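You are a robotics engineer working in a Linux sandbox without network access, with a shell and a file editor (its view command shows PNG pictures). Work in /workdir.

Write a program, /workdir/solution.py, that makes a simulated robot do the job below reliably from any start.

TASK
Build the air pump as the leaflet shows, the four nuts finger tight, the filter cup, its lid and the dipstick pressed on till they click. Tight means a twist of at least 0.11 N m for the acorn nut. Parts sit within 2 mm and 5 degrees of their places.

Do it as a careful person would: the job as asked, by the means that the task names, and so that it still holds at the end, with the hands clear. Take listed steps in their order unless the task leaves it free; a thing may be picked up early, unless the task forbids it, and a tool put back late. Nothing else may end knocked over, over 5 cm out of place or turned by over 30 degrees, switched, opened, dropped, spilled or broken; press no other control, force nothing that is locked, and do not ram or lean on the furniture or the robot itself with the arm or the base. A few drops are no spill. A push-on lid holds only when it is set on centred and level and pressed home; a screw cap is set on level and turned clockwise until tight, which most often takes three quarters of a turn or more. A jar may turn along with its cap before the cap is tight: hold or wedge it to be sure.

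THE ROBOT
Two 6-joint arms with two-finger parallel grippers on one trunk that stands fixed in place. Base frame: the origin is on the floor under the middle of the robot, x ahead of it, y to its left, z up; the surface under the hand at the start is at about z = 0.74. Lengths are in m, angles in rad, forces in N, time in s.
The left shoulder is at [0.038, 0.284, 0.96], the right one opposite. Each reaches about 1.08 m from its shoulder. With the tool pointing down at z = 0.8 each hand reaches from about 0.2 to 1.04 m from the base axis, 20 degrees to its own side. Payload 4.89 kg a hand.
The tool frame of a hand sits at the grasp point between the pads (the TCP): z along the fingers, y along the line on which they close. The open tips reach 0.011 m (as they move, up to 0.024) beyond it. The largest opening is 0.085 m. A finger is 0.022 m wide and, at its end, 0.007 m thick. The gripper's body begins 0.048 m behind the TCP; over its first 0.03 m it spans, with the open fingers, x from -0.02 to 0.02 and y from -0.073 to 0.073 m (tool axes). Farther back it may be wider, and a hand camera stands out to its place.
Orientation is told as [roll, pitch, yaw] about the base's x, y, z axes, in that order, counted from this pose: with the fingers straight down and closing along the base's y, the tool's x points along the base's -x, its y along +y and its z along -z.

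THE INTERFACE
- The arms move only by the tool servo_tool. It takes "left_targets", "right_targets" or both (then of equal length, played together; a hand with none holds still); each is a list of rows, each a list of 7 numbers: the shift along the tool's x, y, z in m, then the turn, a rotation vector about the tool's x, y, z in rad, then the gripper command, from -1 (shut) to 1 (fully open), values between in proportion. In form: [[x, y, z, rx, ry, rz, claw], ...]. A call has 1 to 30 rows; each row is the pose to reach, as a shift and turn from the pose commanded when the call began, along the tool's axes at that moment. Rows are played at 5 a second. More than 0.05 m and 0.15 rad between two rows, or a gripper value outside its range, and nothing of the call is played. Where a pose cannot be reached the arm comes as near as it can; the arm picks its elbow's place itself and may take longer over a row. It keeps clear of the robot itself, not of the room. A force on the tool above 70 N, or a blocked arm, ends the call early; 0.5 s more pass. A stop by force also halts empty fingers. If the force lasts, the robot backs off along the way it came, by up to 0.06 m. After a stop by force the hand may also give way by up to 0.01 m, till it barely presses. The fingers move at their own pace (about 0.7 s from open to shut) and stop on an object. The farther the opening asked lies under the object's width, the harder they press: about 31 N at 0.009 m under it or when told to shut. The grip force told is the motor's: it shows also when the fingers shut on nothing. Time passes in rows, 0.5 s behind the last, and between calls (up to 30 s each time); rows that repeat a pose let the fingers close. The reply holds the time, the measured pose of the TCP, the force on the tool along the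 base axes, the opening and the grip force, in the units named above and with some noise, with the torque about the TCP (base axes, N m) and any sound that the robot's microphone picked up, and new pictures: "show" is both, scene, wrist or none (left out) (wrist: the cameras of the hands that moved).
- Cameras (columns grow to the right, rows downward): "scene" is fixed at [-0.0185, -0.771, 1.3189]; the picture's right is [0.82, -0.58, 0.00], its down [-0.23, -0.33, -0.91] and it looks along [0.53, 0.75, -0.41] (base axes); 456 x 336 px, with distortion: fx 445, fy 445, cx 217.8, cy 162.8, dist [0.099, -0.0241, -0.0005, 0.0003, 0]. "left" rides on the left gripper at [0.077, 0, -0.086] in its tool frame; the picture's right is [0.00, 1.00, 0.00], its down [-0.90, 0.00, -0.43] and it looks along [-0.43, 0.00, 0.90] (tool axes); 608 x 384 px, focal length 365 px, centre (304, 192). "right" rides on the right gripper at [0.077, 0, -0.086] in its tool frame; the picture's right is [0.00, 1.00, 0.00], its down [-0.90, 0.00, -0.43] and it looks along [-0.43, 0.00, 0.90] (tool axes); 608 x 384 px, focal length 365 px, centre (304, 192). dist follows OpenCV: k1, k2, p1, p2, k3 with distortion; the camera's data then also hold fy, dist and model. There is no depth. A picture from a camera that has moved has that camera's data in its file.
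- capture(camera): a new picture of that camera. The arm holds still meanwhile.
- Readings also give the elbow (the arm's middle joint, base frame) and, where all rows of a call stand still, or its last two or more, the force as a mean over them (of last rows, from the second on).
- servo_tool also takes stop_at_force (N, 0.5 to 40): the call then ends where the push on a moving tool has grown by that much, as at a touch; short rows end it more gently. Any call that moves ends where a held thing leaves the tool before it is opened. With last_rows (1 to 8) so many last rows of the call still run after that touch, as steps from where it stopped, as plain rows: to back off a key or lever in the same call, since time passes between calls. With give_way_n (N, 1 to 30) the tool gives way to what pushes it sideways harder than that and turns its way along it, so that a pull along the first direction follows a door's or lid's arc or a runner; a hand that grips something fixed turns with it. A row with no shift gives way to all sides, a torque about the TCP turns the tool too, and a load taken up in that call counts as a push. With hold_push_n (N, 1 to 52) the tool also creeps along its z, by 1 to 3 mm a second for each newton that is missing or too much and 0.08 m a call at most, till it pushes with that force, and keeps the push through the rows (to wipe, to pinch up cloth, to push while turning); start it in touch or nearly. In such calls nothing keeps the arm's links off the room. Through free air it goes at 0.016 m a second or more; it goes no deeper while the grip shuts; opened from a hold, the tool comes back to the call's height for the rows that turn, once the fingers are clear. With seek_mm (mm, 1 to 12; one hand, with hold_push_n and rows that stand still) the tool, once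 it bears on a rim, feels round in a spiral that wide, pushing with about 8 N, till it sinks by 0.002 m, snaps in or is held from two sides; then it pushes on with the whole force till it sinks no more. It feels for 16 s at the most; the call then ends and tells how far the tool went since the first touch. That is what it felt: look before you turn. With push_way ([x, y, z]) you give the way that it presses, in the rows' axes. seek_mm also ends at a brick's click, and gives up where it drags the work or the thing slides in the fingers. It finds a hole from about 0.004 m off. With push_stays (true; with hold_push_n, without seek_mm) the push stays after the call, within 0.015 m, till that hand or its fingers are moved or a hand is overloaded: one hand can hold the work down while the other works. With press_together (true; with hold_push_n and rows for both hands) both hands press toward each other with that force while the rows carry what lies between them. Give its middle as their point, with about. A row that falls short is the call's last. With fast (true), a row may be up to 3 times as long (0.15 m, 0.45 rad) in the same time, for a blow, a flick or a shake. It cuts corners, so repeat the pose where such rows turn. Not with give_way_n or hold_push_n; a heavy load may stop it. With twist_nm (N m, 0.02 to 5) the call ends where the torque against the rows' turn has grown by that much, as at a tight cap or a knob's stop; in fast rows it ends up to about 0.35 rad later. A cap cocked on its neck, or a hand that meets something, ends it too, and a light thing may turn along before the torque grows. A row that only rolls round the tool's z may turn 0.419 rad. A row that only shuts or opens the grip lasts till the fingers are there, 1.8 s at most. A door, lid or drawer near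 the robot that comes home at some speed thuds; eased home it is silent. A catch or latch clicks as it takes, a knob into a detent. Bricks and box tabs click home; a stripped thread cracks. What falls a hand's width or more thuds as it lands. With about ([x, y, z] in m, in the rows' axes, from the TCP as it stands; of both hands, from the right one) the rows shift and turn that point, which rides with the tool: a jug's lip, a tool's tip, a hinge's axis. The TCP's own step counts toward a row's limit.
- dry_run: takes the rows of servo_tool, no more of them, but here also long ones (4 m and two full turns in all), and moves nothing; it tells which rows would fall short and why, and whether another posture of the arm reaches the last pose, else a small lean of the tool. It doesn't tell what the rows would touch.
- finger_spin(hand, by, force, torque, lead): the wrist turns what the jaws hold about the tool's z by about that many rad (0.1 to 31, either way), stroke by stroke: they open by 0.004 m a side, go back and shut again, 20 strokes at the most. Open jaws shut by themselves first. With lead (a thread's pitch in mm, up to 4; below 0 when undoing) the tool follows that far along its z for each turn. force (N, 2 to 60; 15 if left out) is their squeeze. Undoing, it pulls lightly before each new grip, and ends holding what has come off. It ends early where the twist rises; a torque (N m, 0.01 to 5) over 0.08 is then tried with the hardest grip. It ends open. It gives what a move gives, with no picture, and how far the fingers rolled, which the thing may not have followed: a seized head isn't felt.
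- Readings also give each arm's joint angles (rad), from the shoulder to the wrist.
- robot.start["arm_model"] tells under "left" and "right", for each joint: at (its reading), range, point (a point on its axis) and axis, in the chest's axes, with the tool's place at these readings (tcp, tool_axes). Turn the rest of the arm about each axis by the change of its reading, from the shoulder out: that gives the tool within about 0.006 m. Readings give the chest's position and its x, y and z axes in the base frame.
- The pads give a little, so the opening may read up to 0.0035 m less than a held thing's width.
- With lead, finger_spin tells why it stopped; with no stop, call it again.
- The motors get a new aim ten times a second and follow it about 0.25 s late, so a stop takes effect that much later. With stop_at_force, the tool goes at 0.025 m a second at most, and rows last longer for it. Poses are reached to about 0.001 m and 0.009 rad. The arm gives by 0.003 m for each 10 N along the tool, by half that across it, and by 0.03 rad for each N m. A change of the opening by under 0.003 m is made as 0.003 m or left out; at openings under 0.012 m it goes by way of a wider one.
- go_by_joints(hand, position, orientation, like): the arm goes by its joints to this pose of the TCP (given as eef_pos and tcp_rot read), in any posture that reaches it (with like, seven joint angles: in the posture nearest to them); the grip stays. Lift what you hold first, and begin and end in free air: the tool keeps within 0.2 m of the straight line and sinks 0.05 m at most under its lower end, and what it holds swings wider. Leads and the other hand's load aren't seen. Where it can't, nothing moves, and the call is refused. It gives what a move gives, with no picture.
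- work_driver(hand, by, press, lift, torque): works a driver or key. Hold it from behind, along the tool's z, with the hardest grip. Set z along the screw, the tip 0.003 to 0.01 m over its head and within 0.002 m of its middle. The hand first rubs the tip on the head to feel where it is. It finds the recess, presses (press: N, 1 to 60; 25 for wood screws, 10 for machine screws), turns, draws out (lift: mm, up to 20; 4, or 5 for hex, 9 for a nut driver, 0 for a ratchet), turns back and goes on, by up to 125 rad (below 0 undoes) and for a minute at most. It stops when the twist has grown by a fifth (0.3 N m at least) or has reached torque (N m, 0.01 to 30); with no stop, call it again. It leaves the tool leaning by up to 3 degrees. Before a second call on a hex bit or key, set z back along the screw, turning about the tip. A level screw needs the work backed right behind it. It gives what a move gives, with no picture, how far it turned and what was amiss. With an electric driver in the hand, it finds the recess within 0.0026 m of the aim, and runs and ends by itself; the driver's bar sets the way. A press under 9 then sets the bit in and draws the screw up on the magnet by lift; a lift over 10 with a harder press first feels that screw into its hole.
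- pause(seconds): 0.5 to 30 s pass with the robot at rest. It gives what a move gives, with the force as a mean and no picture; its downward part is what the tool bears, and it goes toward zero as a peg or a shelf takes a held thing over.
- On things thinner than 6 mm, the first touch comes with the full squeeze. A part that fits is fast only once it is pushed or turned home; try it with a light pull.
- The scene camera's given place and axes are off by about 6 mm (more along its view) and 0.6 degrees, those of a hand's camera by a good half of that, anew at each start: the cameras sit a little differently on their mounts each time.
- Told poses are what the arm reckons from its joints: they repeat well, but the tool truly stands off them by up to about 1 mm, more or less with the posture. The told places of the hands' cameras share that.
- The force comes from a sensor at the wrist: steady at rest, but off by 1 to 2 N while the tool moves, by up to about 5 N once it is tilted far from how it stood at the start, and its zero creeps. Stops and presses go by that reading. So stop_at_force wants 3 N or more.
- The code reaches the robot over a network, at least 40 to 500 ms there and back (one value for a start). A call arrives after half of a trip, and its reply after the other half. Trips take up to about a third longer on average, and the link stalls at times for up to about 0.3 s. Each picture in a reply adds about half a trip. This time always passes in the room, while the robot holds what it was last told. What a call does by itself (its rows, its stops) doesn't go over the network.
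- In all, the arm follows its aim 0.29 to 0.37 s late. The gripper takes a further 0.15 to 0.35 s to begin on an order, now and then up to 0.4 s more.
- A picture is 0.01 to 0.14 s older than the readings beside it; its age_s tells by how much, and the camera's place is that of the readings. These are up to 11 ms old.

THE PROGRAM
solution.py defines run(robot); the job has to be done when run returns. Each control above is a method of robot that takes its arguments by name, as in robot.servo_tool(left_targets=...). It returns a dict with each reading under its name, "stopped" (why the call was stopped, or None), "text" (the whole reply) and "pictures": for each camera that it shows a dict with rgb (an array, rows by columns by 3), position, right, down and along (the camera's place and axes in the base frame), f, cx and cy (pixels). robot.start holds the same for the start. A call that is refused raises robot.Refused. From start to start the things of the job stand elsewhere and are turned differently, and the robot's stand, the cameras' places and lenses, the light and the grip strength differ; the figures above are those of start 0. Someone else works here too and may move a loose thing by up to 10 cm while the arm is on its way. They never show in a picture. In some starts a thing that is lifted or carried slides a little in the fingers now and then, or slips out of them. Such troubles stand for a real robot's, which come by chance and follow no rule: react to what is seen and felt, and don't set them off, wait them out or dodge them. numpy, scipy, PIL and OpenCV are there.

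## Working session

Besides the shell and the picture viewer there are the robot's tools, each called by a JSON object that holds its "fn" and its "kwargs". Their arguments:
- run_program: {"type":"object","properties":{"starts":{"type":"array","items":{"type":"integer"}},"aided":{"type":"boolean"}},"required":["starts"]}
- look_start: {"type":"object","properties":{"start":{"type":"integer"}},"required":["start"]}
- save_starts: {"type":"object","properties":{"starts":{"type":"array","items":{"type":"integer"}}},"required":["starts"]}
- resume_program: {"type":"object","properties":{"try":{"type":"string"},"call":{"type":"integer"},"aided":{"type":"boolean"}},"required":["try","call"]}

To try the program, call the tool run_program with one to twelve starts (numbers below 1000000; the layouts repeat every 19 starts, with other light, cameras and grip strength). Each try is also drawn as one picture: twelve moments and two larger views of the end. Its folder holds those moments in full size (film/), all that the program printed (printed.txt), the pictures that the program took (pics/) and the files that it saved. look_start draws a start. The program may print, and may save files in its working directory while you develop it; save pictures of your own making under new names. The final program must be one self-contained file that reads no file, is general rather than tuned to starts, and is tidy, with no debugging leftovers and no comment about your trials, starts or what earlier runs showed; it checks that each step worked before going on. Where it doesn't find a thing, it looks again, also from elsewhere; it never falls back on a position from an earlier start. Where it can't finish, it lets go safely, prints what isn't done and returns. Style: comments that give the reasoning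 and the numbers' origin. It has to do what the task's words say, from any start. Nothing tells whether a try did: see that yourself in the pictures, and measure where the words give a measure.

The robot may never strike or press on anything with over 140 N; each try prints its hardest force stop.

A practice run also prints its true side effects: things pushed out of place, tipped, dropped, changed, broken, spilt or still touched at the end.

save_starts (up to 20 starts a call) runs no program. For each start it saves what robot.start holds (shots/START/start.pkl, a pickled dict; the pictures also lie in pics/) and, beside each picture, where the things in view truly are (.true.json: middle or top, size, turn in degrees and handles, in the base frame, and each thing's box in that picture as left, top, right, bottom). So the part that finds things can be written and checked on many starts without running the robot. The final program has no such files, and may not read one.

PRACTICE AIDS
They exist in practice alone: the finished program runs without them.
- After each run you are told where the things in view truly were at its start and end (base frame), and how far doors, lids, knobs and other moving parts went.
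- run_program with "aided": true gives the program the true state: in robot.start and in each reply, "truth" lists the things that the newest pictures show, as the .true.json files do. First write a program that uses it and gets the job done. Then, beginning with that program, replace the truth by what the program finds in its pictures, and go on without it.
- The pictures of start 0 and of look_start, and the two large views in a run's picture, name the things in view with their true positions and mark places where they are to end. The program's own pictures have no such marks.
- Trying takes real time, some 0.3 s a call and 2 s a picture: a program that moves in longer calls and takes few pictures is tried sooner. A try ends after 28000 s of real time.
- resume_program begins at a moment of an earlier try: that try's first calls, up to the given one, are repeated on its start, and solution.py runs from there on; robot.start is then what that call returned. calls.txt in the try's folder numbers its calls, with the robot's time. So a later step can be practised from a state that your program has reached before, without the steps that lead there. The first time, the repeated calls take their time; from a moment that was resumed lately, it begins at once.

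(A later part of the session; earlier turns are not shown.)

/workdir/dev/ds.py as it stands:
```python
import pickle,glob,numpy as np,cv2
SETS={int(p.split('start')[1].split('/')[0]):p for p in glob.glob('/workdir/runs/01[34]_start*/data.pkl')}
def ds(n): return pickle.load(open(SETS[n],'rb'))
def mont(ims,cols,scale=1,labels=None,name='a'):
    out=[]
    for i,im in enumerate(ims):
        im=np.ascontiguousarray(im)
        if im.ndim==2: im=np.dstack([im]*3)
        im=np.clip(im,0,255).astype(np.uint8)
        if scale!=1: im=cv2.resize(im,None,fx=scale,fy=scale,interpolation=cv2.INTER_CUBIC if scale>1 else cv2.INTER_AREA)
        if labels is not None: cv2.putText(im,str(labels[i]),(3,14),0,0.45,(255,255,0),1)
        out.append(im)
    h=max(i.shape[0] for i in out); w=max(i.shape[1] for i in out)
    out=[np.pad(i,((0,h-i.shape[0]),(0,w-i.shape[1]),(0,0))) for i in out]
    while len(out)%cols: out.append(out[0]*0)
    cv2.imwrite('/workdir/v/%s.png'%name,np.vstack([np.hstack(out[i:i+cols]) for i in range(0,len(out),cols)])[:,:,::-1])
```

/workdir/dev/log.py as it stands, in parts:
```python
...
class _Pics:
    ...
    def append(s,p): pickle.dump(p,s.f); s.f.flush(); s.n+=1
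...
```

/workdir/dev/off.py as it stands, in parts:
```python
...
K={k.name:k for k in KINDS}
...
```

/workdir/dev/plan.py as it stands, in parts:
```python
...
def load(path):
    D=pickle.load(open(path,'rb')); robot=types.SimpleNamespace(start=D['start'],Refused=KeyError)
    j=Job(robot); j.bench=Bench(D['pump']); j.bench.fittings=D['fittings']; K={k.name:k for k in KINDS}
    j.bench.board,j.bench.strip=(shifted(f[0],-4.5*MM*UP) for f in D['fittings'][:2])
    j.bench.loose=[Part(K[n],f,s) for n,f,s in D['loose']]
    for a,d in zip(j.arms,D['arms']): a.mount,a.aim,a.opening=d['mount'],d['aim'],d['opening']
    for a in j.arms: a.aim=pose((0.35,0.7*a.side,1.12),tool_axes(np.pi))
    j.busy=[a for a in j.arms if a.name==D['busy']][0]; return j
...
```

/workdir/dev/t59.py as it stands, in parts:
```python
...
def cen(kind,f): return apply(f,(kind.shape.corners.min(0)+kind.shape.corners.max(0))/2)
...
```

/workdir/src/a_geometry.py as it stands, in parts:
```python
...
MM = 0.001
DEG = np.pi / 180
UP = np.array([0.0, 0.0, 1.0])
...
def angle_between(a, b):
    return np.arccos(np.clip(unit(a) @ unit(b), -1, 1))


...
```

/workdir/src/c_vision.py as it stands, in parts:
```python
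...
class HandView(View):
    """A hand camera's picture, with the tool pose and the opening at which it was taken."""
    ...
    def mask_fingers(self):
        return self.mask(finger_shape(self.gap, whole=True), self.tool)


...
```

```bash
cd /workdir && cat dev/lg.sh dev/log.py dev/mkresume.py dev/resume.py dev/off.py; cat dev/plan.py | head -80
```

```text
#!/bin/bash
# lg.sh RUN FROMTIME TOTIME [maxlines]
awk -v a=$2 -v b=$3 '$1+0>=a && $1+0<=b' /workdir/runs/$1/log.txt | grep -v "settle\|recover ok\| ease \|  ! [a-z]* Mishap the [a-z]* hand was" | sed 's/stopped=stopped in//; s/; the commanded pose is now the measured one//; s/[a-z]* joints allow[^|]*//; s/heard=None rolled=None//; s/  */ /g; s/\[ /[/g' | cut -c1-${5:-170} | head -${4:-60}
# ---- development harness ----
import pickle, time, traceback, gzip
_log=open('log.txt','w',buffering=1); _J=[None]; _truth={}
class _Pics:
    n=0; f=open('pics.pkl','wb')
    def __len__(s): return s.n
    def append(s,p): pickle.dump(p,s.f); s.f.flush(); s.n+=1
_pics=_Pics()
np.set_printoptions(precision=1,suppress=True,linewidth=200)
def _t():
    j=_J[0]; return max(a.reply['time_s'] for a in j.arms) if j else 0
def L(*a): print('%7.1f'%_t(),*a,file=_log)
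def _loc(p):
    b=_J[0].bench; return b.local(p) if b else np.array(p)*1000
def _fr(f):
    if f is None: return 'None'
    return '%s yaw%.0f tilt%.1f'%(_loc(f[:3,3]),bearing(f[:3,0])/DEG,angle_between(f[:3,2],UP)/DEG)
def _tl(f): return '%s side%.0f lean%.0f'%(_loc(f[:3,3]),bearing(f[:3,0])/DEG,angle_between(f[:3,2],-UP)/DEG)
def _true(kind,frame,reply=None):
    T=[t for t in (reply or _J[0].busy.reply).get('truth') or [] if kind.name in t['name']]
    if not T: return 'truth -'
    T=[t for t in T if np.linalg.norm(frame[:3,3]-t['centre'])<.12] or T
    c=apply(frame,(kind.shape.corners.min(0)+kind.shape.corners.max(0))/2)
    t=min(T,key=lambda t:np.linalg.norm(c-t['centre'])); return 'err%s tilt%s'%((c-t['centre'])*1000,t['tilt'])
def _wrap(owner,name,after=None,before=None):
    f=owner[name] if isinstance(owner,dict) else getattr(owner,name)
    def g(*a,**k):
        if before: before(*a,**k)
        t=time.process_time()
        try: r=f(*a,**k)
        except Exception as e:
            L('  !',name,type(e).__name__,e)
            if not isinstance(e,(Mishap,Failed)): L(traceback.format_exc())
            raise
        if after:
            s=after(r,*a,**k)
            if s is not None: L(name,s,'[%.1fs]'%(time.process_time()-t) if time.process_time()-t>1 else '')
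        return r
    if isinstance(owner,dict): owner[name]=g
    else: setattr(owner,name,g)
def _note(r,arm,reply):
    if (reply.get('stopped') and 'changed by' not in str(reply['stopped'])) or reply.get('heard') or 'fingers rolled' in reply:
        return '%s stopped=%s heard=%s rolled=%s at %s gap %.1f'%(arm.name,reply.get('stopped'),reply.get('heard'),reply.get('fingers rolled'),_loc(arm.measured[:3,3]),arm.gap*1000)
_wrap(Arm,'note',_note)
def _play(r,arm,poses,**o):
    if 'hold_push_n' in o:
        said=[l for l in arm.reply['text'].split('\n') if not l.startswith(('left_','right_','chest','time_s','truth'))]
        return '%s F%s at %s %s'%({k:v for k,v in o.items() if k!='push_way'},np.array(arm.reading('ft_force')),_loc(arm.measured[:3,3]),' | '.join(said)[:300])
_wrap(Arm,'play',_play)
def _pic(v,arm):
    import inspect
    tag=([f.function for f in inspect.stack(0) if f.function in ('look_in_hand','take','seen_on','search','trace','fetch','find','survey','find_pump')]+['other'])[0]
    j=_J[0]; v.number=len(_pics); p=dict(arm.reply['pictures'][arm.name])
    _pics.append(dict(tag=tag,hand=arm.name,pic=p,position=arm.measured[:3,3],gap=arm.gap,mount=arm.mount,truth=arm.reply.get('truth'),t=_t(),seat=getattr(j,'_seat',None),
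        held=None if not j.held else (j.held.kind.name,j.hold.tool,j.hold.rough),pump=j.bench.pump if j.bench else None))
_wrap(Arm,'picture',_pic)
_wrap(Arm,'feel',lambda r,arm,s,f,**k:'%s by %.1f -> %s F%s'%(r,np.linalg.norm(s)*1000,_loc(arm.measured[:3,3]),np.array(arm.reading('ft_force'))))
_wrap(Arm,'grip',lambda r,arm,o:'ask %.1f gap %.1f force %.0f'%(o*1000,arm.gap*1000,arm.reading('gripper_force')))
_wrap(Arm,'settle',lambda r,arm,g,**k:'left %s'%((g[:3,3]-arm.measured[:3,3])*1000))
_wrap(Arm,'ease',lambda r,arm,*a:'F%s at %s'%(np.array(arm.reading('ft_force'))-arm.unloaded,_loc(arm.measured[:3,3])))
_wrap(Job,'find_pump',lambda r,j:_fr(r))
def _dump(j):
    b=j.bench
    return dict(pump=b.pump,fittings=b.fittings,loose=[(p.kind.name,p.frame,p.score) for p in b.loose],built=[(p.kind.name,p.frame) for p in b.built],
                arms=[dict(mount=a.mount,offset=a.offset,aim=a.aim,opening=a.opening) for a in j.arms],busy=j.busy and j.busy.name)
def _survey(r,j):
    pickle.dump(dict(_dump(j),start={k:v for k,v in j.robot.start.items() if k!='pictures'}),open('bench.pkl','wb'))
    return 'pump %s yaw %.2f offsets %s found %d missing %s weak %s'%(j.bench.pump[:3,3]*1000,bearing(j.bench.pump[:3,0])/DEG,[a.offset*1000 for a in j.arms],len(j.bench.loose),
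        [k.name for k in KINDS if sum(p.kind is k for p in j.bench.loose)<k.count],[(p.kind.name,round(p.score,2)) for p in j.bench.loose if p.score<.6])
_wrap(Job,'survey',_survey)
def _begin(j,seat):
    j._seat=(seat.kind.name,seat.frame); L('=====',seat.kind.name,'calls',_calls[0]); _states.append(dict(_dump(j),call=_calls[0],name=seat.kind.name)); pickle.dump(_states,open('states.pkl','wb'))
    if seat.kind.name==STOP_AT: raise Failed('stop')
_states=[]; _calls=[0]
_wrap(Job,'install',None,_begin)
def _choose(r,j,parts,seat,*a):
    t,p,s=r
    if not t: return 'NONE '+_fr(p.frame)
    return '%s %s straight=%s cost %.1f open %.0f pick %s place %s'%(t.arm.name,'rough'*t.hold.rough+'pinch'*t.hold.pinch,s,t.cost,t.opening*1000,_tl(p.frame@t.hold.tool),_tl(t.goal@t.hold.tool))
_wrap(Job,'choose',_choose)
_wrap(Job,'update',lambda r,j,p,v:'#%d %s score %.2f %s'%(v[-1].number,_fr(p.frame),p.score,_true(p.kind,p.frame)))
def _inf(r,kind,frame,view):
    d=inverse(view.tool)@r@inverse(inverse(view.tool)@frame); w=kind.waist*MM*UP
    return '#%d moved(tool) %s rot %s support %.2f (was %.2f) %s'%(view.number,(apply(r,w)-apply(frame,w))@view.tool[:3,:3]*1000,rotation_vector(d[:3,:3])/DEG,view.support(kind.shape,r),view.support(kind.shape,frame),_true(kind,r))
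_wrap(globals(),'in_fingers',_inf)
_wrap(Job,'lower',lambda r,j,seat,goal:'%s lacking %.1f goal over seat %.1f'%(r,((j.busy.measured@inverse(j.hold.tool))[2,3]-goal[2,3])*1000,(goal[2,3]-seat.frame[2,3])*1000))
_wrap(Job,'screw_on',lambda r,j:str(r))
_wrap(Job,'tamp',lambda r,j,p,seat:'done')
_wrap(Job,'put_down',lambda r,j,g:_fr(j.bench.loose[-1].frame))
_wrap(Job,'bring',lambda r,j,g:'at '+_tl(g)); _wrap(Job,'trace',lambda r,j,seat:str(r),lambda j,seat:L('trace from',_loc(j.last_seen))); _wrap(Job,'confirm',lambda r,j,s,c:None)
def _rec(r,b,views,kinds,known=(),levels=None):
    if known is b.loose and r: return '#%s '%[getattr(v,'number',0) for v in views]+'; '.join('%s %s %.2f %s'%(p.kind.name,_fr(p.frame),p.score,_true(p.kind,p.frame)) for p in r)
_wrap(Bench,'recognise',_rec)
_wrap(Job,'find',lambda r,j,k:None); _wrap(Job,'recover',lambda r,j:'ok')
_wrap(Job,'seen_on',lambda r,j,p,seat:'#%d %s seat:%s'%(len(_pics)-1,r and 'off %s tilt %.1f'%((p.frame[:3,3]-seat.frame[:3,3])*1000,angle_between(p.frame[:3,2],UP)/DEG),_true(seat.kind,seat.frame)))
_init=Job.__init__
def _init2(self,robot): _init(self,robot); _J[0]=self
Job.__init__=_init2
class _Counted:
    def __init__(s,r): s._r=r
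    def __getattr__(s,n):
        f=getattr(s._r,n)
        if n in ('servo_tool','finger_spin','pause','capture','go_by_joints'):
            def g(*a,**k): _calls[0]+=1; return f(*a,**k)
            return g
        return f
_run=run
STOP_AT=None
def run(robot):
    try: _run(_Counted(robot))
    except Exception: L(traceback.format_exc()); print(traceback.format_exc()[-600:])
    L('end, cpu %.0f calls %d pics %d'%(time.process_time(),_calls[0],len(_pics)))
"""mkresume.py RUN KIND [nth] [stop kind]: builds solution.py to resume there, prints the call number"""
import os,sys,pickle,base64,glob; sys.path.insert(0,'/workdir/dev'); import build
run,kind=sys.argv[1:3]; nth=int(sys.argv[3]) if len(sys.argv)>3 else 0
S=[s for s in pickle.load(open('/workdir/runs/%s/states.pkl'%run,'rb')) if s['name']==kind][nth]
B=pickle.load(open(glob.glob('/workdir/runs/%s/bench*.pkl'%run)[0],'rb')); S['start']=B['start']; S['fittings']=B['fittings']
open('/workdir/dev/_state.py','w').write('RESUME=%r\nSTOP_AT=%r\nSKIP=%r\n'%(base64.b64encode(pickle.dumps(S)),sys.argv[4] if len(sys.argv)>4 else None,os.environ.get('SKIP','').split(',')))
open('/workdir/solution.py','w').write(build.source(['/workdir/dev/%s.py'%n for n in ('log','_state','resume')])); print('call',S['call'])
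# ---- resume from a logged state ----
import base64
_S=pickle.loads(base64.b64decode(RESUME))
_run3=run
def run(robot):
    class R:
        start={**_S['start'],**robot.start}
        def __getattr__(s,n): return getattr(robot,n)
    K={k.name:k for k in KINDS}; todo=[Part(K[n],f) for n,f in _S['built']]; _calls[0]=_S['call']
    def survey(j):
        j.bench=Bench(_S['pump']); j.bench.fittings=_S['fittings']; j.bench.board,j.bench.strip=(shifted(f[0],-4.5*MM*UP) for f in _S['fittings'][:2]); j.bench.loose=[Part(K[n],f,s) for n,f,s in _S['loose']]
        for a,d in zip(j.arms,_S['arms']): a.mount,a.offset,a.aim,a.opening=d['mount'],d['offset'],d['aim'],d['opening']; a.sureness=3
        j.busy=[a for a in j.arms if a.name==_S['busy']][0]
        pickle.dump(dict(_dump(j),start=_S['start']),open('bench0.pkl','wb'))
    Job.survey=survey; inst=Job.install
    def install(j,seat):
        if not todo and seat.kind.name in SKIP: todo.append(Part(seat.kind,seat.frame))
        if not todo: return inst(j,seat)
        j.bench.built.append(todo.pop(0)); return j.bench.built[-1].frame
    Job.install=install
    _run3(R())
"""offline access to the pictures of a logged run"""
from env import *
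K={k.name:k for k in KINDS}
def pics_of(d):
    f=open(d+'pics.pkl','rb'); P=[]
    while True:
        try: p=pickle.load(f)
        except (EOFError,pickle.UnpicklingError): return P
        P+=p if isinstance(p,list) else [p]
def run_of(name):
    d='/workdir/runs/%s/'%name; D=pickle.load(open(d+'bench.pkl','rb')); b=Bench(D['pump']); b.fittings=D['fittings']; b.board,b.strip=(shifted(f[0],-4.5*MM*UP) for f in D['fittings'][:2]); b.loose=[Part(K[n],f,s) for n,f,s in D['loose']]
    P=pics_of(d); b.D=D
    class Views:
        def __len__(s): return len(P)
        def __getitem__(s,n):
            p=P[n]; a=D['arms'][p['hand']=='right']; early=p['tag'] in('survey','find_pump') and np.abs(p['mount']-a['mount']).max()>1e-9
            v=HandView(p['pic'],p['position']+(a['offset'] if early else 0),p['gap'],a['mount']).mask_fingers(); v.p=p; v.raw=p['pic']['rgb']; v.number=n; return v
    return b,P,Views()
def truth_of(p,kind): return [t for t in p['truth'] or [] if kind.name in t['name']]
def save(rows,name='a'): cv2.imwrite('/workdir/v/%s.png'%name,np.clip(rows,0,255).astype(np.uint8)[...,::-1])
def grid(ims,cols):
    ims=list(ims)
    while len(ims)%cols: ims.append(ims[0]*0)
    return np.vstack([np.hstack(ims[i:i+cols]) for i in range(0,len(ims),cols)])
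"""kinematic dry run of the whole job on a saved bench"""
from env import *
import types
def load(path):
    D=pickle.load(open(path,'rb')); robot=types.SimpleNamespace(start=D['start'],Refused=KeyError)
    j=Job(robot); j.bench=Bench(D['pump']); j.bench.fittings=D['fittings']; K={k.name:k for k in KINDS}
    j.bench.board,j.bench.strip=(shifted(f[0],-4.5*MM*UP) for f in D['fittings'][:2])
    j.bench.loose=[Part(K[n],f,s) for n,f,s in D['loose']]
    for a,d in zip(j.arms,D['arms']): a.mount,a.aim,a.opening=d['mount'],d['aim'],d['opening']
    for a in j.arms: a.aim=pose((0.35,0.7*a.side,1.12),tool_axes(np.pi))
    j.busy=[a for a in j.arms if a.name==D['busy']][0]; return j
J=[None]; TIME=[0]
def play(self,poses,**o):
    self.aim=poses[-1]; TIME[0]+=.2*len(poses)+.9
    assert all(self.joints(p) is not None for p in poses), 'unreachable'
    return False
Arm.play=play; Arm.measured=property(lambda s:getattr(s,'aim',np.eye(4))); Arm.gap=property(lambda s:getattr(s,'fake',.085))
def grip(s,o): s.fake=o+.01 if o<s.opening else o; s.opening=min(o,OPEN)
Arm.grip=grip; Arm.force=lambda s:np.zeros(3)
Arm.picture=lambda s:types.SimpleNamespace(mask_fingers=lambda:None,eye=(s.aim@s.mount)[:3,3])
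Job.update=lambda *a:None; Job.look_in_hand=lambda s:None
def seen_on(s,part,seat):
    assert s.glance(apply(seat.frame,seat.kind.height*UP),0.17,tilt=30,without=[part]); return True
Job.seen_on=seen_on
def lower(s,seat,goal): s.busy.play([goal@s.hold.tool]); s.busy.clicks+=1; return True
Job.lower=lower
def screw_on(s): s.held=s.busy.load=None; s.busy.opening=.022; s.busy.move(shifted(s.busy.aim,.025*UP)); return True
Job.screw_on=screw_on
def feel(s,shift,f,**k): s.play([shifted(s.aim,shift*(0.55 if abs(shift[2]+.02)<1e-9 else 1))]); return False
Arm.feel=feel; Arm.press=lambda s,f,**k:None
_c=Job.choose; N=[0]
def choose(s,parts,seat,*a):
    t0=time.time(); r=t,p,st=_c(s,parts,seat,*a); N[0]+=1
    tl=lambda f:'side%4.0f lean%3.0f'%(bearing(f[:3,0])/DEG,angle_between(f[:3,2],-UP)/DEG)
    if not t: print('  NONE',p.kind.name,s.bench.local(p.waist).round())
    elif (N[0]%2==0 or a) and (VERBOSE or t.cost>(4.5 if st else 7.5)): print('  %-15s %s %-5s %s cost %.1f open %2.0f %s pick %s %s place %s %s %.1fs'%(p.kind.name,'seat ' if st else 'bench',t.arm.name,'rough'*t.hold.rough+'pinch'*t.hold.pinch,t.cost,t.opening/MM,'ov%.0f'%(depth_of(p.kind,t.hold)/MM),s.bench.local(p.waist).round(),tl(p.frame@t.hold.tool),'+%.0f'%((t.goal[2,3]-seat.frame[2,3])/MM) if st else s.bench.local(t.goal[:3,3]).round(),tl(t.goal@t.hold.tool),time.time()-t0),flush=True)
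    return r
Job.choose=choose
def find(s,kind):
    p=[p for p in s.bench.loose if p.kind is kind]
    if not p: raise Failed('missing '+kind.name)
    return p
Job.find=find
_tr=Arm.travel
def travel(s,goal,solids):
    try: _tr(s,goal,solids)
    except Mishap:
        hand=gripper_balls(s.opening)+([] if s.load is None else [s.load]); print('  NOWAY',s.name,s.aim[:3,3],goal[:3,3],s.joints(s.aim),s.joints(goal))
        if VERBOSE:
            for t in (s.aim,goal): print('   ',[round(solids.clearance(moved_balls(t,g))/MM,1) for g in hand],s.clearance(t,[],solids)/MM,'up',[round(s.clearance(shifted(t,h*UP),hand,solids)/MM,1) for h in (0,.01,.02,.04,.08,.13,.2,.3)],'back',[round(s.clearance(backed(t,h),hand,solids)/MM,1) for h in (.01,.02,.04,.08,.13,.2,.3)])
        raise
Arm.travel=travel
_br=Job.bring
def bring(s,goal):
    rows=[]; arm=s.busy; p0=Arm.play; a0=arm.aim
    def pl(a,poses,**o): rows.extend(poses); return p0(a,poses,**o)
    Arm.play=pl; t0=time.time()
    try: _br(s,goal)
    finally: Arm.play=p0
    z=np.array([s.bench.local(apply(r@inverse(s.hold.tool),s.held.kind.shape.corners))[:,2].min() for r in rows]); HIGH.append((len(z),(z>90).sum()))
    if VERBOSE: print('      bring %d rows, %d high, z'%(len(z),(z>90).sum()),z.round().astype(int).tolist()[::2],'%.1fs'%(time.time()-t0))
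Job.bring=bring; HIGH=[]
VERBOSE='-v' in sys.argv
def one(path):
    import io,contextlib
    out=io.StringIO()
    with contextlib.redirect_stdout(out):
        j=load(glob.glob('/workdir/runs/%s/bench2.pkl'%path)[0]); t=time.time(); print(path,j.bench.pump[:2,3]); TIME[0]=N[0]=0
        try: j.build(); j.withdraw()
        except Failed as e: print('  FAILED',e)
        print('  cpu %.0f sim %.0f transfers %d rows/high %s'%(time.time()-t,TIME[0],N[0]//2,np.sum(HIGH,0))); HIGH.clear()
if __name__=='__main__':
    from multiprocessing import Pool
    paths=[a for a in sys.argv[1:] if a!='-v']
    if paths==['all']: paths=list({int(p.split('start')[1].split('/')[0])%19:p.split('/')[3] for p in sorted(glob.glob('/workdir/runs/*/bench2.pkl'))}.values())
    with Pool(2) as p:
        for o in p.imap(one,paths): print(o,end='',flush=True)
```

```bash
cd /workdir && for s in 202 207 194 208 196 193 201 199 198 204; do echo "== $s"; grep -c . runs/029_start$s/log.txt; grep -v "^$" runs/029_start$s/printed.txt | sort | uniq -c | sort -rn | head -8 | cut -c1-160; done
```

```text
== 202
444
      1 Trying again: the fingers did not close on the dipstick.
      1 Trying again: the dipstick is not where it was.
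      1 Trying again: the acorn nut is not where it was.
      1 Stopped: there is no way to grip the dipstick where it lies.
      1 Not fitted: dipstick.
== 207
535
      3 Trying again: the right hand fell short.
      1 Trying again: the right hand was stopped: stopped in row 6 (right hand): the held thing left the tool; the commanded pose is now the measured one.
      1 Trying again: the right hand has no free way.
      1 Stopped: the dipstick is on, but not fast.
      1 Not fitted: .
== 194
863
     10 Trying again: the finned cylinder does not go onto its seat.
      1 Trying again: the left hand was stopped: stopped in row 6 (left hand): the held thing left the tool; the commanded pose is now the measured one.
      1 Trying again: the left hand was stopped: stopped in row 1 (left hand): the held thing left the tool; the commanded pose is now the measured one.
      1 The pump is built.
== 208
474
      1 Trying again: the intake valve is not where it was.
      1 Trying again: the fingers did not close on the intake valve.
      1 Trying again: the dipstick is not where it was.
      1 Trying again: the dipstick does not go onto its seat.
      1 The pump is built.
== 196
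562
      1 Trying again: the washer is not where it was.
      1 Trying again: the washer does not go onto its seat.
      1 Trying again: the right hand was stopped: stopped in row 5 (right hand): the held thing left the tool; the commanded pose is now the measured one.
      1 Trying again: the right hand was stopped: stopped in row 3 (right hand): the held thing left the tool; the commanded pose is now the measured one.
      1 Trying again: the right hand was stopped: stopped in row 15 (right hand): the held thing left the tool; the commanded pose is now the measured one.
      1 Trying again: the right hand has no free way.
      1 Trying again: the left hand was stopped: stopped in row 7 (left hand): the held thing left the tool; the commanded pose is now the measured one.
      1 Trying again: the finned cylinder is not where it was.
== 193
505
      2 Trying again: a finger met something over the acorn nut.
      1 Trying again: the right hand was stopped: stopped in row 11 (right hand): the held thing left the tool; the commanded pose is now the measured one.
      1 Trying again: the right hand was stopped: stopped in row 10 (right hand): the held thing left the tool; the commanded pose is now the measured one.
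      1 Trying again: the left hand was stopped: stopped in row 7 (left hand): the held thing left the tool; the commanded pose is now the measured one.
      1 Trying again: the left hand fell short.
      1 Trying again: the finned cylinder is not where it was.
      1 The pump is built.
== 201
449
     23 Trying again: the washer is not where it was.
      3 Trying again: the fingers did not close on the washer.
      1 Trying again: the washer is not on its seat.
      1 Trying again: the right hand fell short.
      1 Trying again: the left hand fell short.
      1 Stopped: the washer could not be fitted.
      1 Not fitted: washer, acorn nut, filter cup, filter element, filter lid, dipstick.
== 199
358
     26 Trying again: the fingers did not close on the copper gasket.
      2 Trying again: the right hand was stopped: stopped in row 1 (right hand): the held thing left the tool; the commanded pose is now the measured one.
      1 Trying again: the right hand was stopped: stopped in row 7 (right hand): the held thing left the tool; the commanded pose is now the measured one.
      1 Trying again: the right hand was stopped: stopped in row 6 (right hand): the held thing left the tool; the commanded pose is now the measured one.
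      1 Stopped: the copper gasket could not be fitted.
      1 Not fitted: copper gasket, valve plate, intake valve, outlet valve, head gasket, cylinder head, washer, acorn nut, filter cup, filter element, filter li
== 198
507
      1 Trying again: the right hand was stopped: stopped in row 15 (right hand): the held thing left the tool; the commanded pose is now the measured one.
      1 Trying again: the right hand was stopped: stopped in row 12 (right hand): the held thing left the tool; the commanded pose is now the measured one.
      1 Trying again: the left hand was stopped: stopped in row 7 (left hand): the held thing left the tool; the commanded pose is now the measured one.
      1 Trying again: the fingers did not close on the washer.
      1 Trying again: the acorn nut is not where it was.
      1 The pump is built.
== 204
482
      1 Trying again: the right hand was stopped: stopped in row 8 (right hand): the held thing left the tool; the commanded pose is now the measured one.
      1 Trying again: the right hand was stopped: stopped in row 7 (right hand): the held thing left the tool; the commanded pose is now the measured one.
      1 Trying again: the intake valve is not where it was.
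      1 The pump is built.
```

```bash
cd /workdir && t=$(grep "===== dipstick" runs/029_start207/log.txt | awk '{print $1}'); bash dev/lg.sh 029_start207 $t 99999 90 220
```

```text
 1897.5 seen_on #129 off [-0.2 -0.2 -1. ] tilt 0.9 seat:truth - 
 1897.5 ===== dipstick calls 680
 1897.5 choose right straight=False cost 1.0 open 32 pick [-107.2 -132.7 28.3] side-111 lean0 place [-110. -135. 28.3] side-45 lean0 [1.8s]
 1904.4 update #130 [-127.1 -184.1 10. ] yaw-21 tilt90.0 score 0.82 err[-0.5 -1.6 0.2] tilt90 
 1904.4 choose right straight=False cost 1.0 open 32 pick [-107.3 -132.8 28.3] side-111 lean0 place [-110. -135. 28.3] side-45 lean0 [2.0s]
 1910.2 update #131 [-127.4 -184.5 9.8] yaw-21 tilt90.0 score 0.80 err[-0.8 -2. 0. ] tilt90 
 1913.1 feel False by 19.0 -> [-107.5 -132.7 27.7] F[-0.2 0.1 -0.5] 
 1914.5 grip ask 10.0 gap 20.0 force 32 
 1919.8 in_fingers #132 moved(tool) [-0.9 -0. 1.5] rot [-0. 1.5 -0.1] support 0.66 (was 0.58) err[0.3 -0.9 -1.1] tilt90 
 1922.9 feel True by 20.0 -> [-109.1 -135.7 27.5] F[-0.3 -0.1 0.3] 
 1924.2 grip ask 27.0 gap 27.3 force 0 
 1925.2 put_down [-71.2 -173.9 10. ] yaw45 tilt90.0 
 1925.2 choose right straight=True cost 5.4 open 32 pick [-118.9 -126.1 27.3] side-45 lean36 place [-69.6 0. 84.7] side-180 lean54 
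 1928.4 update #133 [-70.4 -172.4 1.8] yaw43 tilt79.7 score 0.78 err[0.1 -1.2 -2.3] tilt90 
 1928.4 choose right straight=True cost 4.5 open 32 pick [-118.2 -126.4 29.1] side-51 lean35 place [-67.4 0. 85.3] side-180 lean45 
 1932.8 update #134 [-69.6 -172.6 9.9] yaw45 tilt90.0 score 0.80 err[0.4 -1.1 0.2] tilt90 
 1936.2 feel True by 18.7 -> [-120.7 -123.6 26.2] F[-0.5 -0.9 -1.3] 
 1937.5 grip ask 10.0 gap 19.7 force 30 
 1938.5 ! bring Mishap the right hand has no free way
 1946.8 in_fingers #135 moved(tool) [0.9 0.1 -1.1] rot [-0. -1.5 0. ] support 0.81 (was 0.69) err[0.2 -1.3 1.3] tilt90 
 1951.6 feel True by 20.0 -> [-121.1 -123.8 25.7] F[0. -1. -1.3] 
 1953.0 grip ask 26.7 gap 26.5 force 0 
 1954.0 put_down [-69.6 -172.6 9.9] yaw45 tilt90.0 
 1954.0 choose right straight=True cost 6.8 open 32 pick [-117.4 -127.7 28.6] side-50 lean37 place [-65.5 -13.2 104.7] side-135 lean54 
 1958.3 update #136 [-69. -172.5 9.9] yaw45 tilt90.0 score 0.77 err[-0.1 -1.1 0.2] tilt90 
 1958.3 choose right straight=True cost 6.8 open 32 pick [-116.9 -127.7 28.5] side-50 lean37 place [-65.5 -13.2 104.7] side-135 lean54 
 1963.0 update #137 [-69. -172.4 9.9] yaw45 tilt90.0 score 0.79 err[-0. -1.1 0.2] tilt90 
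 1965.8 feel False by 18.8 -> [-116.5 -128.2 28.1] F[-0.4 -0.6 -1.9] 
 1967.2 grip ask 10.0 gap 20.0 force 35 
 1977.9 bring at [-65.2 -13. 133. ] side-135 lean54 [1.5s]
 1979.1 in_fingers #138 moved(tool) [3.5 0.1 -6.2] rot [0. -5.7 -0. ] support 0.72 (was 0.57) err[-3.3 -4.3 0.2] tilt0 
 1987.9 bring at [-61.3 5. 133.3] side150 lean48 
 1989.9 in_fingers #139 moved(tool) [-0.1 -0.1 0.4] rot [0. 0.5 -0. ] support 0.66 (was 0.64) err[-3.9 1.7 1.1] tilt6 
 1993.6 feel False by 34.7 -> [-61.8 5.7 99.7] F[-3.3 0. 0.7] 
 1993.6 lower True lacking -0.7 goal over seat 20.0 
 1995.0 grip ask 27.0 gap 27.5 force 0 
 2004.4 feel True by 58.5 -> [-63.7 6.9 117.7] F[-0.7 -0.2 -0.3] 
 2006.4 play {'hold_push_n': 14} F[-2.8 -0.4 13.3] at [-63.6 7.2 117.3] 
 2008.5 play {'hold_push_n': 23} F[-4.1 -1.4 22.1] at [-63.8 7.3 117.2] 
 2010.5 play {'hold_push_n': 34} F[-5.8 -2.6 33.1] at [-63.8 7.6 117.3] 
 2015.0 tamp done [1.8s]
 2018.8 seen_on #140 off [0.7 -0. -0.2] tilt 0.2 seat:truth - 
 2018.8 ! install Failed the dipstick is on, but not fast
 2026.3 end, cpu 129 calls 745 pics 141
```

```bash
cd /workdir && t=$(grep "===== dipstick" runs/029_start202/log.txt | awk '{print $1}'); bash dev/lg.sh 029_start202 $t 99999 60 220; echo; t=$(grep "===== dipstick" runs/029_start208/log.txt | awk '{print $1}'); bash dev/lg.sh 029_start208 $t 99999 60 220
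```

```text
 1906.9 seen_on #119 off [-0.2 1. -0.9] tilt 1.0 seat:truth - 
 1906.9 ===== dipstick calls 568
 1906.9 choose NONE [85.2 39.2 10. ] yaw-177 tilt90.0 [3.3s]
 1915.3 update #120 [85.9 39.8 10. ] yaw-180 tilt90.0 score 0.55 truth - 
 1915.3 choose NONE [85.9 39.8 10. ] yaw-180 tilt90.0 [2.8s]
 1915.3 choose left rough straight=False cost 15.4 open 10 pick [85.9 54.6 23.7] side-90 lean54 place [-139.9 69.7 23.7] side-90 lean54 [4.2s]
 1937.7 update #121 [85. 40.1 9.9] yaw-180 tilt90.0 score 0.44 truth - 
 1940.6 feel False by 8.5 -> [85.7 55.2 23.6] F[0.4 2. 0. ] 
 1942.3 feel True by 2.5 -> [84.9 54.7 22.9] F[-0.4 2. 1.1] 
 1943.8 grip ask -6.2 gap 0.0 force 33 
 1946.7 grip ask 6.0 gap 5.9 force 0 
 1948.0 choose NONE [85. 40.1 9.9] yaw-180 tilt90.0 [2.6s]
 1956.5 ! update Mishap the dipstick is not where it was
 1959.6 grip ask 11.9 gap 11.8 force 0 
 1961.0 trace from [85.5 -14.9 9.9]
 1965.4 recognise #[123] dipstick [90.4 25.5 10. ] yaw-165 tilt90.0 0.49 truth - 
 1965.4 trace False 
 1965.4 choose NONE [90.4 25.5 10. ] yaw-165 tilt90.0 [4.0s]
 1973.3 update #124 [89.4 25.5 10. ] yaw-163 tilt90.0 score 0.52 truth - 
 1973.3 choose NONE [89.4 25.5 10. ] yaw-163 tilt90.0 [4.6s]
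 1973.3 choose NONE [89.4 25.5 10. ] yaw-163 tilt90.0 [4.2s]
 1973.3 choose NONE [89.4 25.5 10. ] yaw-163 tilt90.0 [3.7s]
 1973.3 ! install Failed there is no way to grip the dipstick where it lies
 1995.0 end, cpu 145 calls 592 pics 125

 2070.6 seen_on #118 off [-0.5 -0.8 -0.9] tilt 0.9 seat:truth - 
 2070.6 ===== dipstick calls 604
 2070.6 choose right straight=True cost 7.2 open 32 pick [-98.6 -113.1 29. ] side1 lean35 place [-68.5 -9.4 104.7] side-150 lean54 
 2077.5 update #119 [-34. -107.7 10. ] yaw93 tilt90.0 score 0.68 truth - 
 2077.5 choose right straight=True cost 7.3 open 32 pick [-99.3 -112.8 28.7] side1 lean36 place [-68.5 -9.4 104.7] side-150 lean54 
 2088.6 update #120 [-33.7 -107.9 10. ] yaw93 tilt90.0 score 0.73 truth - 
 2092.3 feel False by 18.8 -> [-98.7 -112.8 29. ] F[-0.5 1.5 1.5] 
 2094.3 grip ask 10.0 gap 20.0 force 29 
 2104.6 bring at [-68.7 -9.5 133.5] side-150 lean54 
 2106.1 in_fingers #121 moved(tool) [-2.1 -0.2 5.3] rot [-0. 4. 0.1] support 0.65 (was 0.51) truth - 
 2118.8 in_fingers #122 moved(tool) [-0.2 -0.1 -0. ] rot [-0. -0.1 0. ] support 0.74 (was 0.68) truth - 
 2122.9 feel True by 20.0 -> [-98.4 -113.3 30. ] F[-0.1 1.1 1.7] 
 2125.3 grip ask 27.0 gap 27.5 force 0 
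 2126.6 put_down [-33.7 -107.9 10. ] yaw93 tilt90.0 
 2126.6 choose right straight=True cost 9.7 open 32 pick [-99. -113. 28.7] side0 lean36 place [-68.5 -9.4 104.7] side-150 lean54 
 2130.5 ! update Mishap the dipstick is not where it was
 2134.3 grip ask 33.5 gap 33.7 force 0 
 2135.8 trace from [-88.6 -111.1 10. ]
 2145.2 recognise #[124, 125] dipstick [-36. -105.7 10. ] yaw94 tilt90.0 0.72 truth - 
 2145.2 trace False 
 2145.2 choose right straight=True cost 9.0 open 32 pick [-103.4 -110.3 27.3] side4 lean36 place [-67.3 -8.6 106.7] side-150 lean54 
 2150.6 update #126 [-35.8 -106.1 10. ] yaw94 tilt90.0 score 0.76 truth - 
 2150.6 choose right straight=True cost 9.0 open 32 pick [-103.2 -110.4 27.3] side4 lean36 place [-67.3 -8.6 106.7] side-150 lean54 
 2155.8 update #127 [-35.8 -105.7 10. ] yaw94 tilt90.0 score 0.70 truth - 
 2159.6 feel False by 18.8 -> [-102.9 -109.9 27.3] F[0.8 2.1 1. ] 
 2161.4 grip ask 10.0 gap 19.6 force 26 
 2172.1 bring at [-67.3 -8.7 135.5] side-150 lean54 [1.3s]
 2173.6 in_fingers #128 moved(tool) [3.3 -0. -6. ] rot [0. -5.4 -0. ] support 0.55 (was 0.43) truth - 
 2177.9 feel False by 30.6 -> [-60.3 -4.8 105.1] F[-0.2 1.6 1.1] 
 2177.9 lower True lacking -1.5 goal over seat 24.0 
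 2179.6 grip ask 26.6 gap 26.8 force 0 
 2190.8 feel False by 58.5 -> [-65.2 -3.2 104.4] F[-1.5 0.3 7.7] 
 2193.0 play {'hold_push_n': 14} F[-4.3 0. 14.6] at [-65.6 -3.2 103.9] 
 2195.3 note right stopped=None heard=snap rolled=None at [-65.7 -3.1 103.3] gap 0.0 
 2195.3 play {'hold_push_n': 23} F[-5.6 -3.7 22. ] at [-65.7 -3.1 103.3] | heard: snap 
 2206.8 tamp done [1.9s]
 2210.9 seen_on #129 off [0.3 0.2 -0.4] tilt 0.2 seat:truth - 
 2220.1 end, cpu 109 calls 666 pics 130
```

```bash
cd /workdir && t=$(grep "===== finned" runs/029_start194/log.txt | awk '{print $1}'); bash dev/lg.sh 029_start194 $t 99999 48 200; cat dev/t59.py
```

```text
 174.0 seen_on #20 off [-0. -0.5 0.5] tilt 0.4 seat:err[-0.1 -0.1 -0.5] tilt0 
 174.0 ===== finned cylinder calls 58
 174.0 choose left straight=True cost 5.8 open 85 pick [-148.3 295.7 58.3] side155 lean9 place [1.3 0. 144.3] side180 lean9 
 188.5 update #21 [-149.5 296.4 0. ] yaw155 tilt0.0 score 0.93 err[-0.5 0.4 0.2] tilt0 
 188.5 choose left straight=True cost 5.2 open 85 pick [-148.3 295.9 58.3] side155 lean9 place [1.3 0. 144.3] side180 lean9 
 193.6 update #22 [-149.6 296.6 -0. ] yaw155 tilt0.0 score 0.91 err[-0.6 0.5 0.2] tilt0 
 197.4 feel False by 21.4 -> [-148.3 296.4 58.1] F[-0.4 0.2 0.6] 
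 199.0 grip ask 72.0 gap 82.1 force 32 
 207.4 bring at [1.1 -0. 260.6] side180 lean9 
 208.8 in_fingers #23 moved(tool) [0.1 -0. 0.3] rot [0. -0. 0.] support 0.81 (was 0.74) err[-0.2 0.4 -0.4] tilt0 
 220.5 feel True by 118.2 -> [1.2 -0.2 156.4] F[-1.2 0.2 -1. ] 
 221.9 feel True by 13.4 -> [1.2 -0.2 156.4] F[-0.7 -0.4 -2.6] 
 227.4 note left row 6 (left hand): it sank and bears again, or is held from two sides at [0.8 -0.2 156.4] gap 82.1 
 227.4 play {'hold_push_n': 10, 'seek_mm': 3} F[-0.4 -0.6 -2.1] at [0.8 -0.2 156.4] | the left tool went since the first touch: [-0.0004, 0.0, 0.0001] | stopped in row 6 (left hand): it sank and bears
 228.8 lower False lacking 11.9 goal over seat 0.0 
 232.0 bring at [1.2 0. 260.9] side180 lean9 
 233.4 in_fingers #24 moved(tool) [-0. 0. 0.1] rot [-0. 0.2 0. ] support 0.83 (was 0.82) err[-0.3 0.1 -0.2] tilt0 
 241.6 feel True by 118.0 -> [1.6 -0.1 156.3] F[-0.2 0.3 -2.3] 
 242.9 feel True by 13.2 -> [1.6 -0.1 156.3] F[0. 0. -2.1] 
 248.8 note left row 6 (left hand): it sank and bears again, or is held from two sides at [1.1 0. 156.3] gap 82.1 
 248.8 play {'hold_push_n': 10, 'seek_mm': 3} F[-0.1 0.9 -2.7] at [1.1 0. 156.3] | the left tool went since the first touch: [-0.0004, 0.0001, 0.0] | stopped in row 6 (left hand): it sank and bears ag
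 252.9 lower False lacking 12.5 goal over seat 0.0 
 256.2 bring at [1.2 0. 260.9] side-180 lean9 
 257.6 in_fingers #25 moved(tool) [0. 0. -0.] rot [0. 0. 0.] support 0.82 (was 0.83) err[-0.2 -0.3 0.5] tilt0 
 265.7 feel True by 117.4 -> [1.4 -0.1 156.4] F[-0.7 0.8 -1.6] 
 267.1 feel True by 13.3 -> [1.4 -0.1 156.4] F[-0.2 0.4 -1.8] 
 274.1 note left row 6 (left hand): it sank and bears again, or is held from two sides at [0.4 -0.2 156.2] gap 82.1 
 274.1 play {'hold_push_n': 10, 'seek_mm': 3} F[1.1 -0.1 -2.4] at [0.4 -0.2 156.2] | the left tool went since the first touch: [-0.0008, -0.0001, -0.0002] | stopped in row 6 (left hand): it sank and b
 275.6 lower False lacking 11.6 goal over seat 0.0 
 285.7 in_fingers #26 moved(tool) [-0.1 -0. 0. ] rot [-0. 0.2 0. ] support 0.82 (was 0.80) err[0.3 0.3 0. ] tilt0 
 293.0 feel True by 20.0 -> [-148.8 296.3 58.4] F[-1.7 0.7 -4.5] 
 294.9 grip ask 89.1 gap 85.1 force 0 
 296.1 put_down [-149.6 296.6 -0. ] yaw155 tilt0.0 
 296.1 choose left straight=True cost 5.2 open 85 pick [-148.4 296. 58.2] side155 lean9 place [1.3 0. 144.3] side180 lean9 
 299.5 update #27 [-149.6 296.9 0. ] yaw155 tilt0.0 score 0.93 err[-0.7 -0.2 0.2] tilt0 
 299.5 choose left straight=True cost 5.2 open 85 pick [-148.4 296.3 58.3] side155 lean9 place [1.3 0. 144.3] side180 lean9 
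 303.8 update #28 [-149.7 296.7 -0. ] yaw155 tilt0.0 score 0.90 err[-0.7 -0.4 0.2] tilt0 
 307.5 feel False by 21.4 -> [-148.4 296.7 58.1] F[0. 0.4 0.4] 
 309.1 grip ask 72.0 gap 82.1 force 31 
 313.1 note left row 6 (left hand): the held thing left the tool at [-69.6 178.8 112.5] gap 72.6 
 316.1 grip ask 78.6 gap 79.0 force 0 
 317.5 trace from [-69.8 179.1 112.4]
 321.3 recognise #[29] finned cylinder [-132.3 274.8 0.7] yaw174 tilt0.9 0.60 err[-6.7 2.4 -3.1] tilt9 [1.1s]
 321.3 trace False [1.3s]
 321.3 choose left straight=True cost 1.6 open 70 pick [-133.2 271.7 66. ] side84 lean10 place [0. -2.4 151.4] side90 lean9 
 326.6 update #30 [-121.7 272.2 4.5] yaw174 tilt7.8 score 0.95 err[0.2 0. 0.5] tilt9 [1.5s]
 326.6 choose left straight=True cost 2.3 open 70 pick [-131. 267.2 68.6] side86 lean21 place [0. -4.8 150.8] side90 lean18 
 334.4 update #31 [-121.4 272.1 4.6] yaw174 tilt8.2 score 0.94 err[0.3 0. 0.6] tilt9 
"""true shifts of held parts in the tool frame, against in_fingers"""
from off import *
def cen(kind,f): return apply(f,(kind.shape.corners.min(0)+kind.shape.corners.max(0))/2)
def cases(r):
    b,P,V=run_of(r); out=[]
    for n,p in enumerate(P):
        if p['tag']=='look_in_hand' and p['held'] and not p['held'][2]:
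            kind=K[p['held'][0]]; v=V[n]; f0=v.tool@inverse(p['held'][1]); T=truth_of(p,kind)
            if not T: continue
            t=min(T,key=lambda t:np.linalg.norm(cen(kind,f0)-t['centre'])); d=np.array(t['centre'])-cen(kind,f0)
            if np.linalg.norm(d)<.03: out.append(dict(r=r,n=n,kind=kind.name,f0=f0,d=d,tilt=t['tilt'],first=P[n-1]['tag']=='take',hand=p['hand'],p=p,mount=v.camera,tool=v.tool))
    for h in('left','right'):
        D=[c['d'] for c in out if c['hand']==h and c['kind'] not in('cylinder head',)]
        for c in out:
            if c['hand']==h: c['bias']=np.median(D,0) if len(D)>3 else np.median([c['d'] for c in out],0)
    for c in out: c['p']={k:c['p'][k] for k in('pic','position','gap','mount')}
    return out
if __name__=='__main__':
    R=[p.split('/')[3] for p in sorted(glob.glob('/workdir/runs/02[379]*/pics.pkl'))]
    A=[c for r in R for c in cases(r)]; print(len(A)); pickle.dump(A,open('/tmp/held.pkl','wb'))
    for c in A:
        d=(c['d']-c['bias'])@c['tool'][:3,:3]/MM; t0=angle_between(c['f0'][:3,2],UP)/DEG
        if c['first'] and (np.linalg.norm(d)>1.7 or abs(c['tilt']-t0)>4): print(c['r'][-3:],c['n'],'%-15s'%c['kind'],'shift',d.round(1),'down',(-c['tool'][2,:3]).round(1),'tilt %.0f->%d'%(t0,c['tilt']))
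```

```bash
cd /workdir/dev && cat env.py | head -40; ls -la /tmp/held.pkl; cat > t60.py <<'E'
"""in_fingers against the truth"""
from off import *
from t59 import cen
A=pickle.load(open('/tmp/held.pkl','rb'))
def view(c):
    p=c['p']; return HandView(p['pic'],p['position'],p['gap'],p['mount']).mask_fingers()
def report(f,kinds=None,worst=2.0):
    R={}
    for c in A:
        if kinds and c['kind'] not in kinds: continue
        kind=K[c['kind']]; v=view(c); r=f(kind,c['f0'],v); true=cen(kind,c['f0'])+c['d']-c['bias']
        e=(cen(kind,r)-true)/MM; e0=-(c['d']-c['bias'])/MM; dt=angle_between(r[:3,2],UP)/DEG-c['tilt']
        R.setdefault(c['kind'],[]).append((np.hypot(*e[:2]),e[2],dt,np.hypot(*e0[:2]),e0[2]))
        if np.hypot(*e[:2])>worst or abs(e[2])>1.5*worst or abs(dt)>6: print('   ',c['r'][-3:],c['n'],c['kind'],'err',e.round(1),'guess err',e0.round(1),'tilt err %.0f true %d'%(dt,c['tilt']))
    for k,v in R.items():
        v=np.array(v); print('%-16s n=%3d lateral rms %.2f max %.1f | z mean %.2f rms %.2f max %.1f | tilt rms %.1f || guess lateral %.2f z mean %.2f rms %.2f'%(k,len(v),np.sqrt((v[:,0]**2).mean()),v[:,0].max(),v[:,1].mean(),np.sqrt((v[:,1]**2).mean()),abs(v[:,1]).max(),np.sqrt((v[:,2]**2).mean()),np.sqrt((v[:,3]**2).mean()),v[:,4].mean(),np.sqrt((v[:,4]**2).mean())))
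if __name__=='__main__': report(in_fingers)
E
time OMP_NUM_THREADS=1 python3 t60.py
```

```text
import sys,glob,time,pickle; sys.path.insert(0,'/workdir/dev')
from ds import *
for _p in sorted(glob.glob('/workdir/src/*.py')): exec(compile(open(_p).read(),_p,'exec'))
np.set_printoptions(precision=2,suppress=True,linewidth=160)
def overlay(view,items,scale=3,box=None,raw=None):
    im=np.clip(view.rgb if raw is None else raw,0,255).astype(np.uint8)
    px=[view.pixels(s.edges(view,f,2.5)[0]) for s,f in items]
    if box is None:
        a=np.vstack(px); lo=np.maximum(a.min(0)-10,0).astype(int); hi=np.minimum(a.max(0)+10,(608,384)).astype(int)
    elif box=='all': lo,hi=np.array([0,0]),np.array([608,384])
    else:
        c=np.vstack(px).mean(0); lo=np.clip(c-box/2,0,(608-box,384-box)).astype(int); hi=lo+box
    im=cv2.resize(im[lo[1]:hi[1],lo[0]:hi[0]],None,fx=scale,fy=scale,interpolation=cv2.INTER_CUBIC)
    for p in px:
        for u,v in (p-lo+0.5)*scale-0.5: cv2.circle(im,(int(round(u*8)),int(round(v*8))),8,(255,0,255),-1,cv2.LINE_AA,3)
    return im
def score(shape,sights,sig=1.0):
    a=b=0
    for v,f in sights:
        _,_,off,dis=v.match(shape,f,max(sig,1.0),3.0); a+=(dis*np.exp(-.5*(off/sig)**2)).sum(); b+=len(off)
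    return a/b
def tune(build,par,sights,step,sig,keys=None):
    for k in keys or list(par):
        s=lambda d: score(build({**par,k:par[k]+d}),sights,sig)
        a,b,c=s(-step),s(0),s(step)
        d=np.clip(0.5*(c-a)/max(2*b-a-c,1e-9),-1.5,1.5)*step
        par[k]=round(par[k]+d,2)
    return par
def views(n,pred=lambda d:True):
    cal=pickle.load(open('/workdir/dev/cal.pkl','rb')); D=ds(n); out=[]
    for d in D['data']:
        if pred(d) and (n,d['hand']) in cal:
            f,m=cal[n,d['hand']]; v=HandView(d['pic'],d['tool'][:3,3],d['gap'],m).mask_fingers(); v.hand=d['hand']; v.raw=d['pic']['rgb']; v.d=d; v.pump=f; v.n=n; v.off=f[:3,3]-D['origin']; out.append(v)
    return out
def crop(v,p,r,size=200):
    c=v.pixels(p); k=v.focal/np.linalg.norm(np.array(p)-v.eye)*r
    M=np.array([[2*k/size,0,c[0]-k],[0,2*k/size,c[1]-k]]); return cv2.warpAffine(v.raw,M,(size,size),flags=cv2.INTER_CUBIC|cv2.WARP_INVERSE_MAP)
-rw-r--r-- 1 agent agent 366253438 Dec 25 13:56 /tmp/held.pkl
    111 125 dipstick err [-0.5  0.  -5.4] guess err [-0.3 -0.4 -0.7] tilt err -8 true 90
    168 84 acorn nut err [-1.8  1.6 -0.4] guess err [-2.   1.7 -0.7] tilt err -3 true 3
    196 67 washer err [-0.8 -0.5 -0.7] guess err [-0.9 -0.4 -0.7] tilt err -11 true 12
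    196 68 washer err [-0.5 -1.  -0.5] guess err [-0.5 -1.  -0.5] tilt err -12 true 12
    196 76 washer err [ 0.6  0.7 -0.9] guess err [ 0.5  0.7 -0.9] tilt err -179 true 179
    196 79 washer err [-0.6  0.8 -0.8] guess err [-0.6  0.6 -0.8] tilt err -179 true 179
    198 75 acorn nut err [ 1.2 -0.4 -5.3] guess err [ 2.1 -1.6  0.9] tilt err 4 true 4
    198 133 dipstick err [-4.3  0.2 -0.4] guess err [-0.2  0.4 -1.2] tilt err 4 true 1
    198 134 dipstick err [-5.4 -0.3 -0.3] guess err [-5.5 -0.4 -1. ] tilt err -0 true 1
    201 75 washer err [-0.   0.1 -1. ] guess err [-0.2  0.2 -2. ] tilt err 11 true 1
    201 76 washer err [ 1.4 -0.5 -3.5] guess err [ 0.7 -0.1 -3.7] tilt err -10 true 11
    204 37 intake valve err [ 0.5 -0.2 -0.9] guess err [-0.1 -0.7 -0.5] tilt err 7 true 0
    204 82 acorn nut err [-1.1  2.   1.7] guess err [-0.6  0.5  1. ] tilt err 7 true 0
    204 92 acorn nut err [-2.1 -0.8  1.1] guess err [-0.9 -0.6  0.7] tilt err 7 true 0
    207 113 acorn nut err [-1.3  1.5  1.1] guess err [-0.5  0.5  2.2] tilt err -0 true 4
    207 138 dipstick err [-3.1 -3.7 -0. ] guess err [ 0.3 -0.4 -0.9] tilt err 6 true 0
    207 139 dipstick err [-3.7  2.3  0.9] guess err [-3.8  2.5  1.1] tilt err -5 true 6
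    208 72 acorn nut err [-0.5 -2.1  1.3] guess err [-0.6 -2.5  0.9] tilt err -10 true 10
    208 102 acorn nut err [ 0.1 -1.   0.4] guess err [ 0.5  0.3 -0.1] tilt err 7 true 0
base gasket      n= 25 lateral rms 0.45 max 1.1 | z mean 0.10 rms 0.39 max 0.8 | tilt rms 0.6 || guess lateral 0.43 z mean -0.13 rms 0.44
finned cylinder  n= 68 lateral rms 0.43 max 0.9 | z mean 0.08 rms 0.38 max 1.1 | tilt rms 0.5 || guess lateral 0.53 z mean 0.56 rms 1.58
copper gasket    n= 24 lateral rms 0.48 max 0.8 | z mean -0.01 rms 0.50 max 1.8 | tilt rms 0.6 || guess lateral 0.48 z mean -0.07 rms 0.64
valve plate      n= 24 lateral rms 0.50 max 0.8 | z mean -0.21 rms 0.47 max 1.0 | tilt rms 0.6 || guess lateral 0.54 z mean -0.20 rms 0.77
intake valve     n= 26 lateral rms 0.84 max 1.3 | z mean -0.84 rms 1.06 max 2.5 | tilt rms 2.5 || guess lateral 0.73 z mean -0.51 rms 0.89
outlet valve     n= 26 lateral rms 0.74 max 1.7 | z mean -1.01 rms 1.30 max 2.7 | tilt rms 1.8 || guess lateral 0.62 z mean -0.57 rms 0.99
head gasket      n= 24 lateral rms 0.48 max 0.9 | z mean 0.00 rms 0.44 max 1.0 | tilt rms 0.6 || guess lateral 0.51 z mean -0.09 rms 0.55
cylinder head    n= 25 lateral rms 0.75 max 1.4 | z mean 0.12 rms 0.67 max 1.9 | tilt rms 0.5 || guess lateral 0.73 z mean 0.58 rms 2.08
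washer           n= 94 lateral rms 0.64 max 1.4 | z mean 0.01 rms 0.71 max 3.5 | tilt rms 26.3 || guess lateral 0.58 z mean -0.05 rms 0.78
acorn nut        n=157 lateral rms 0.72 max 2.4 | z mean 0.26 rms 0.85 max 5.3 | tilt rms 1.7 || guess lateral 0.71 z mean 0.22 rms 0.73
filter cup       n=  4 lateral rms 0.53 max 0.8 | z mean -0.77 rms 0.92 max 1.6 | tilt rms 1.3 || guess lateral 0.58 z mean -0.61 rms 0.77
filter element   n= 15 lateral rms 0.66 max 1.0 | z mean -0.11 rms 0.39 max 0.9 | tilt rms 0.6 || guess lateral 0.59 z mean -0.07 rms 0.35
filter lid       n=  1 lateral rms 0.09 max 0.1 | z mean -0.41 rms 0.41 max 0.4 | tilt rms 1.0 || guess lateral 0.15 z mean 1.77 rms 1.77
dipstick         n=  9 lateral rms 3.20 max 5.4 | z mean -0.90 rms 2.01 max 5.4 | tilt rms 3.9 || guess lateral 2.47 z mean -0.21 rms 1.02
real	0m37.430s
user	0m36.968s
sys	0m0.420s
```

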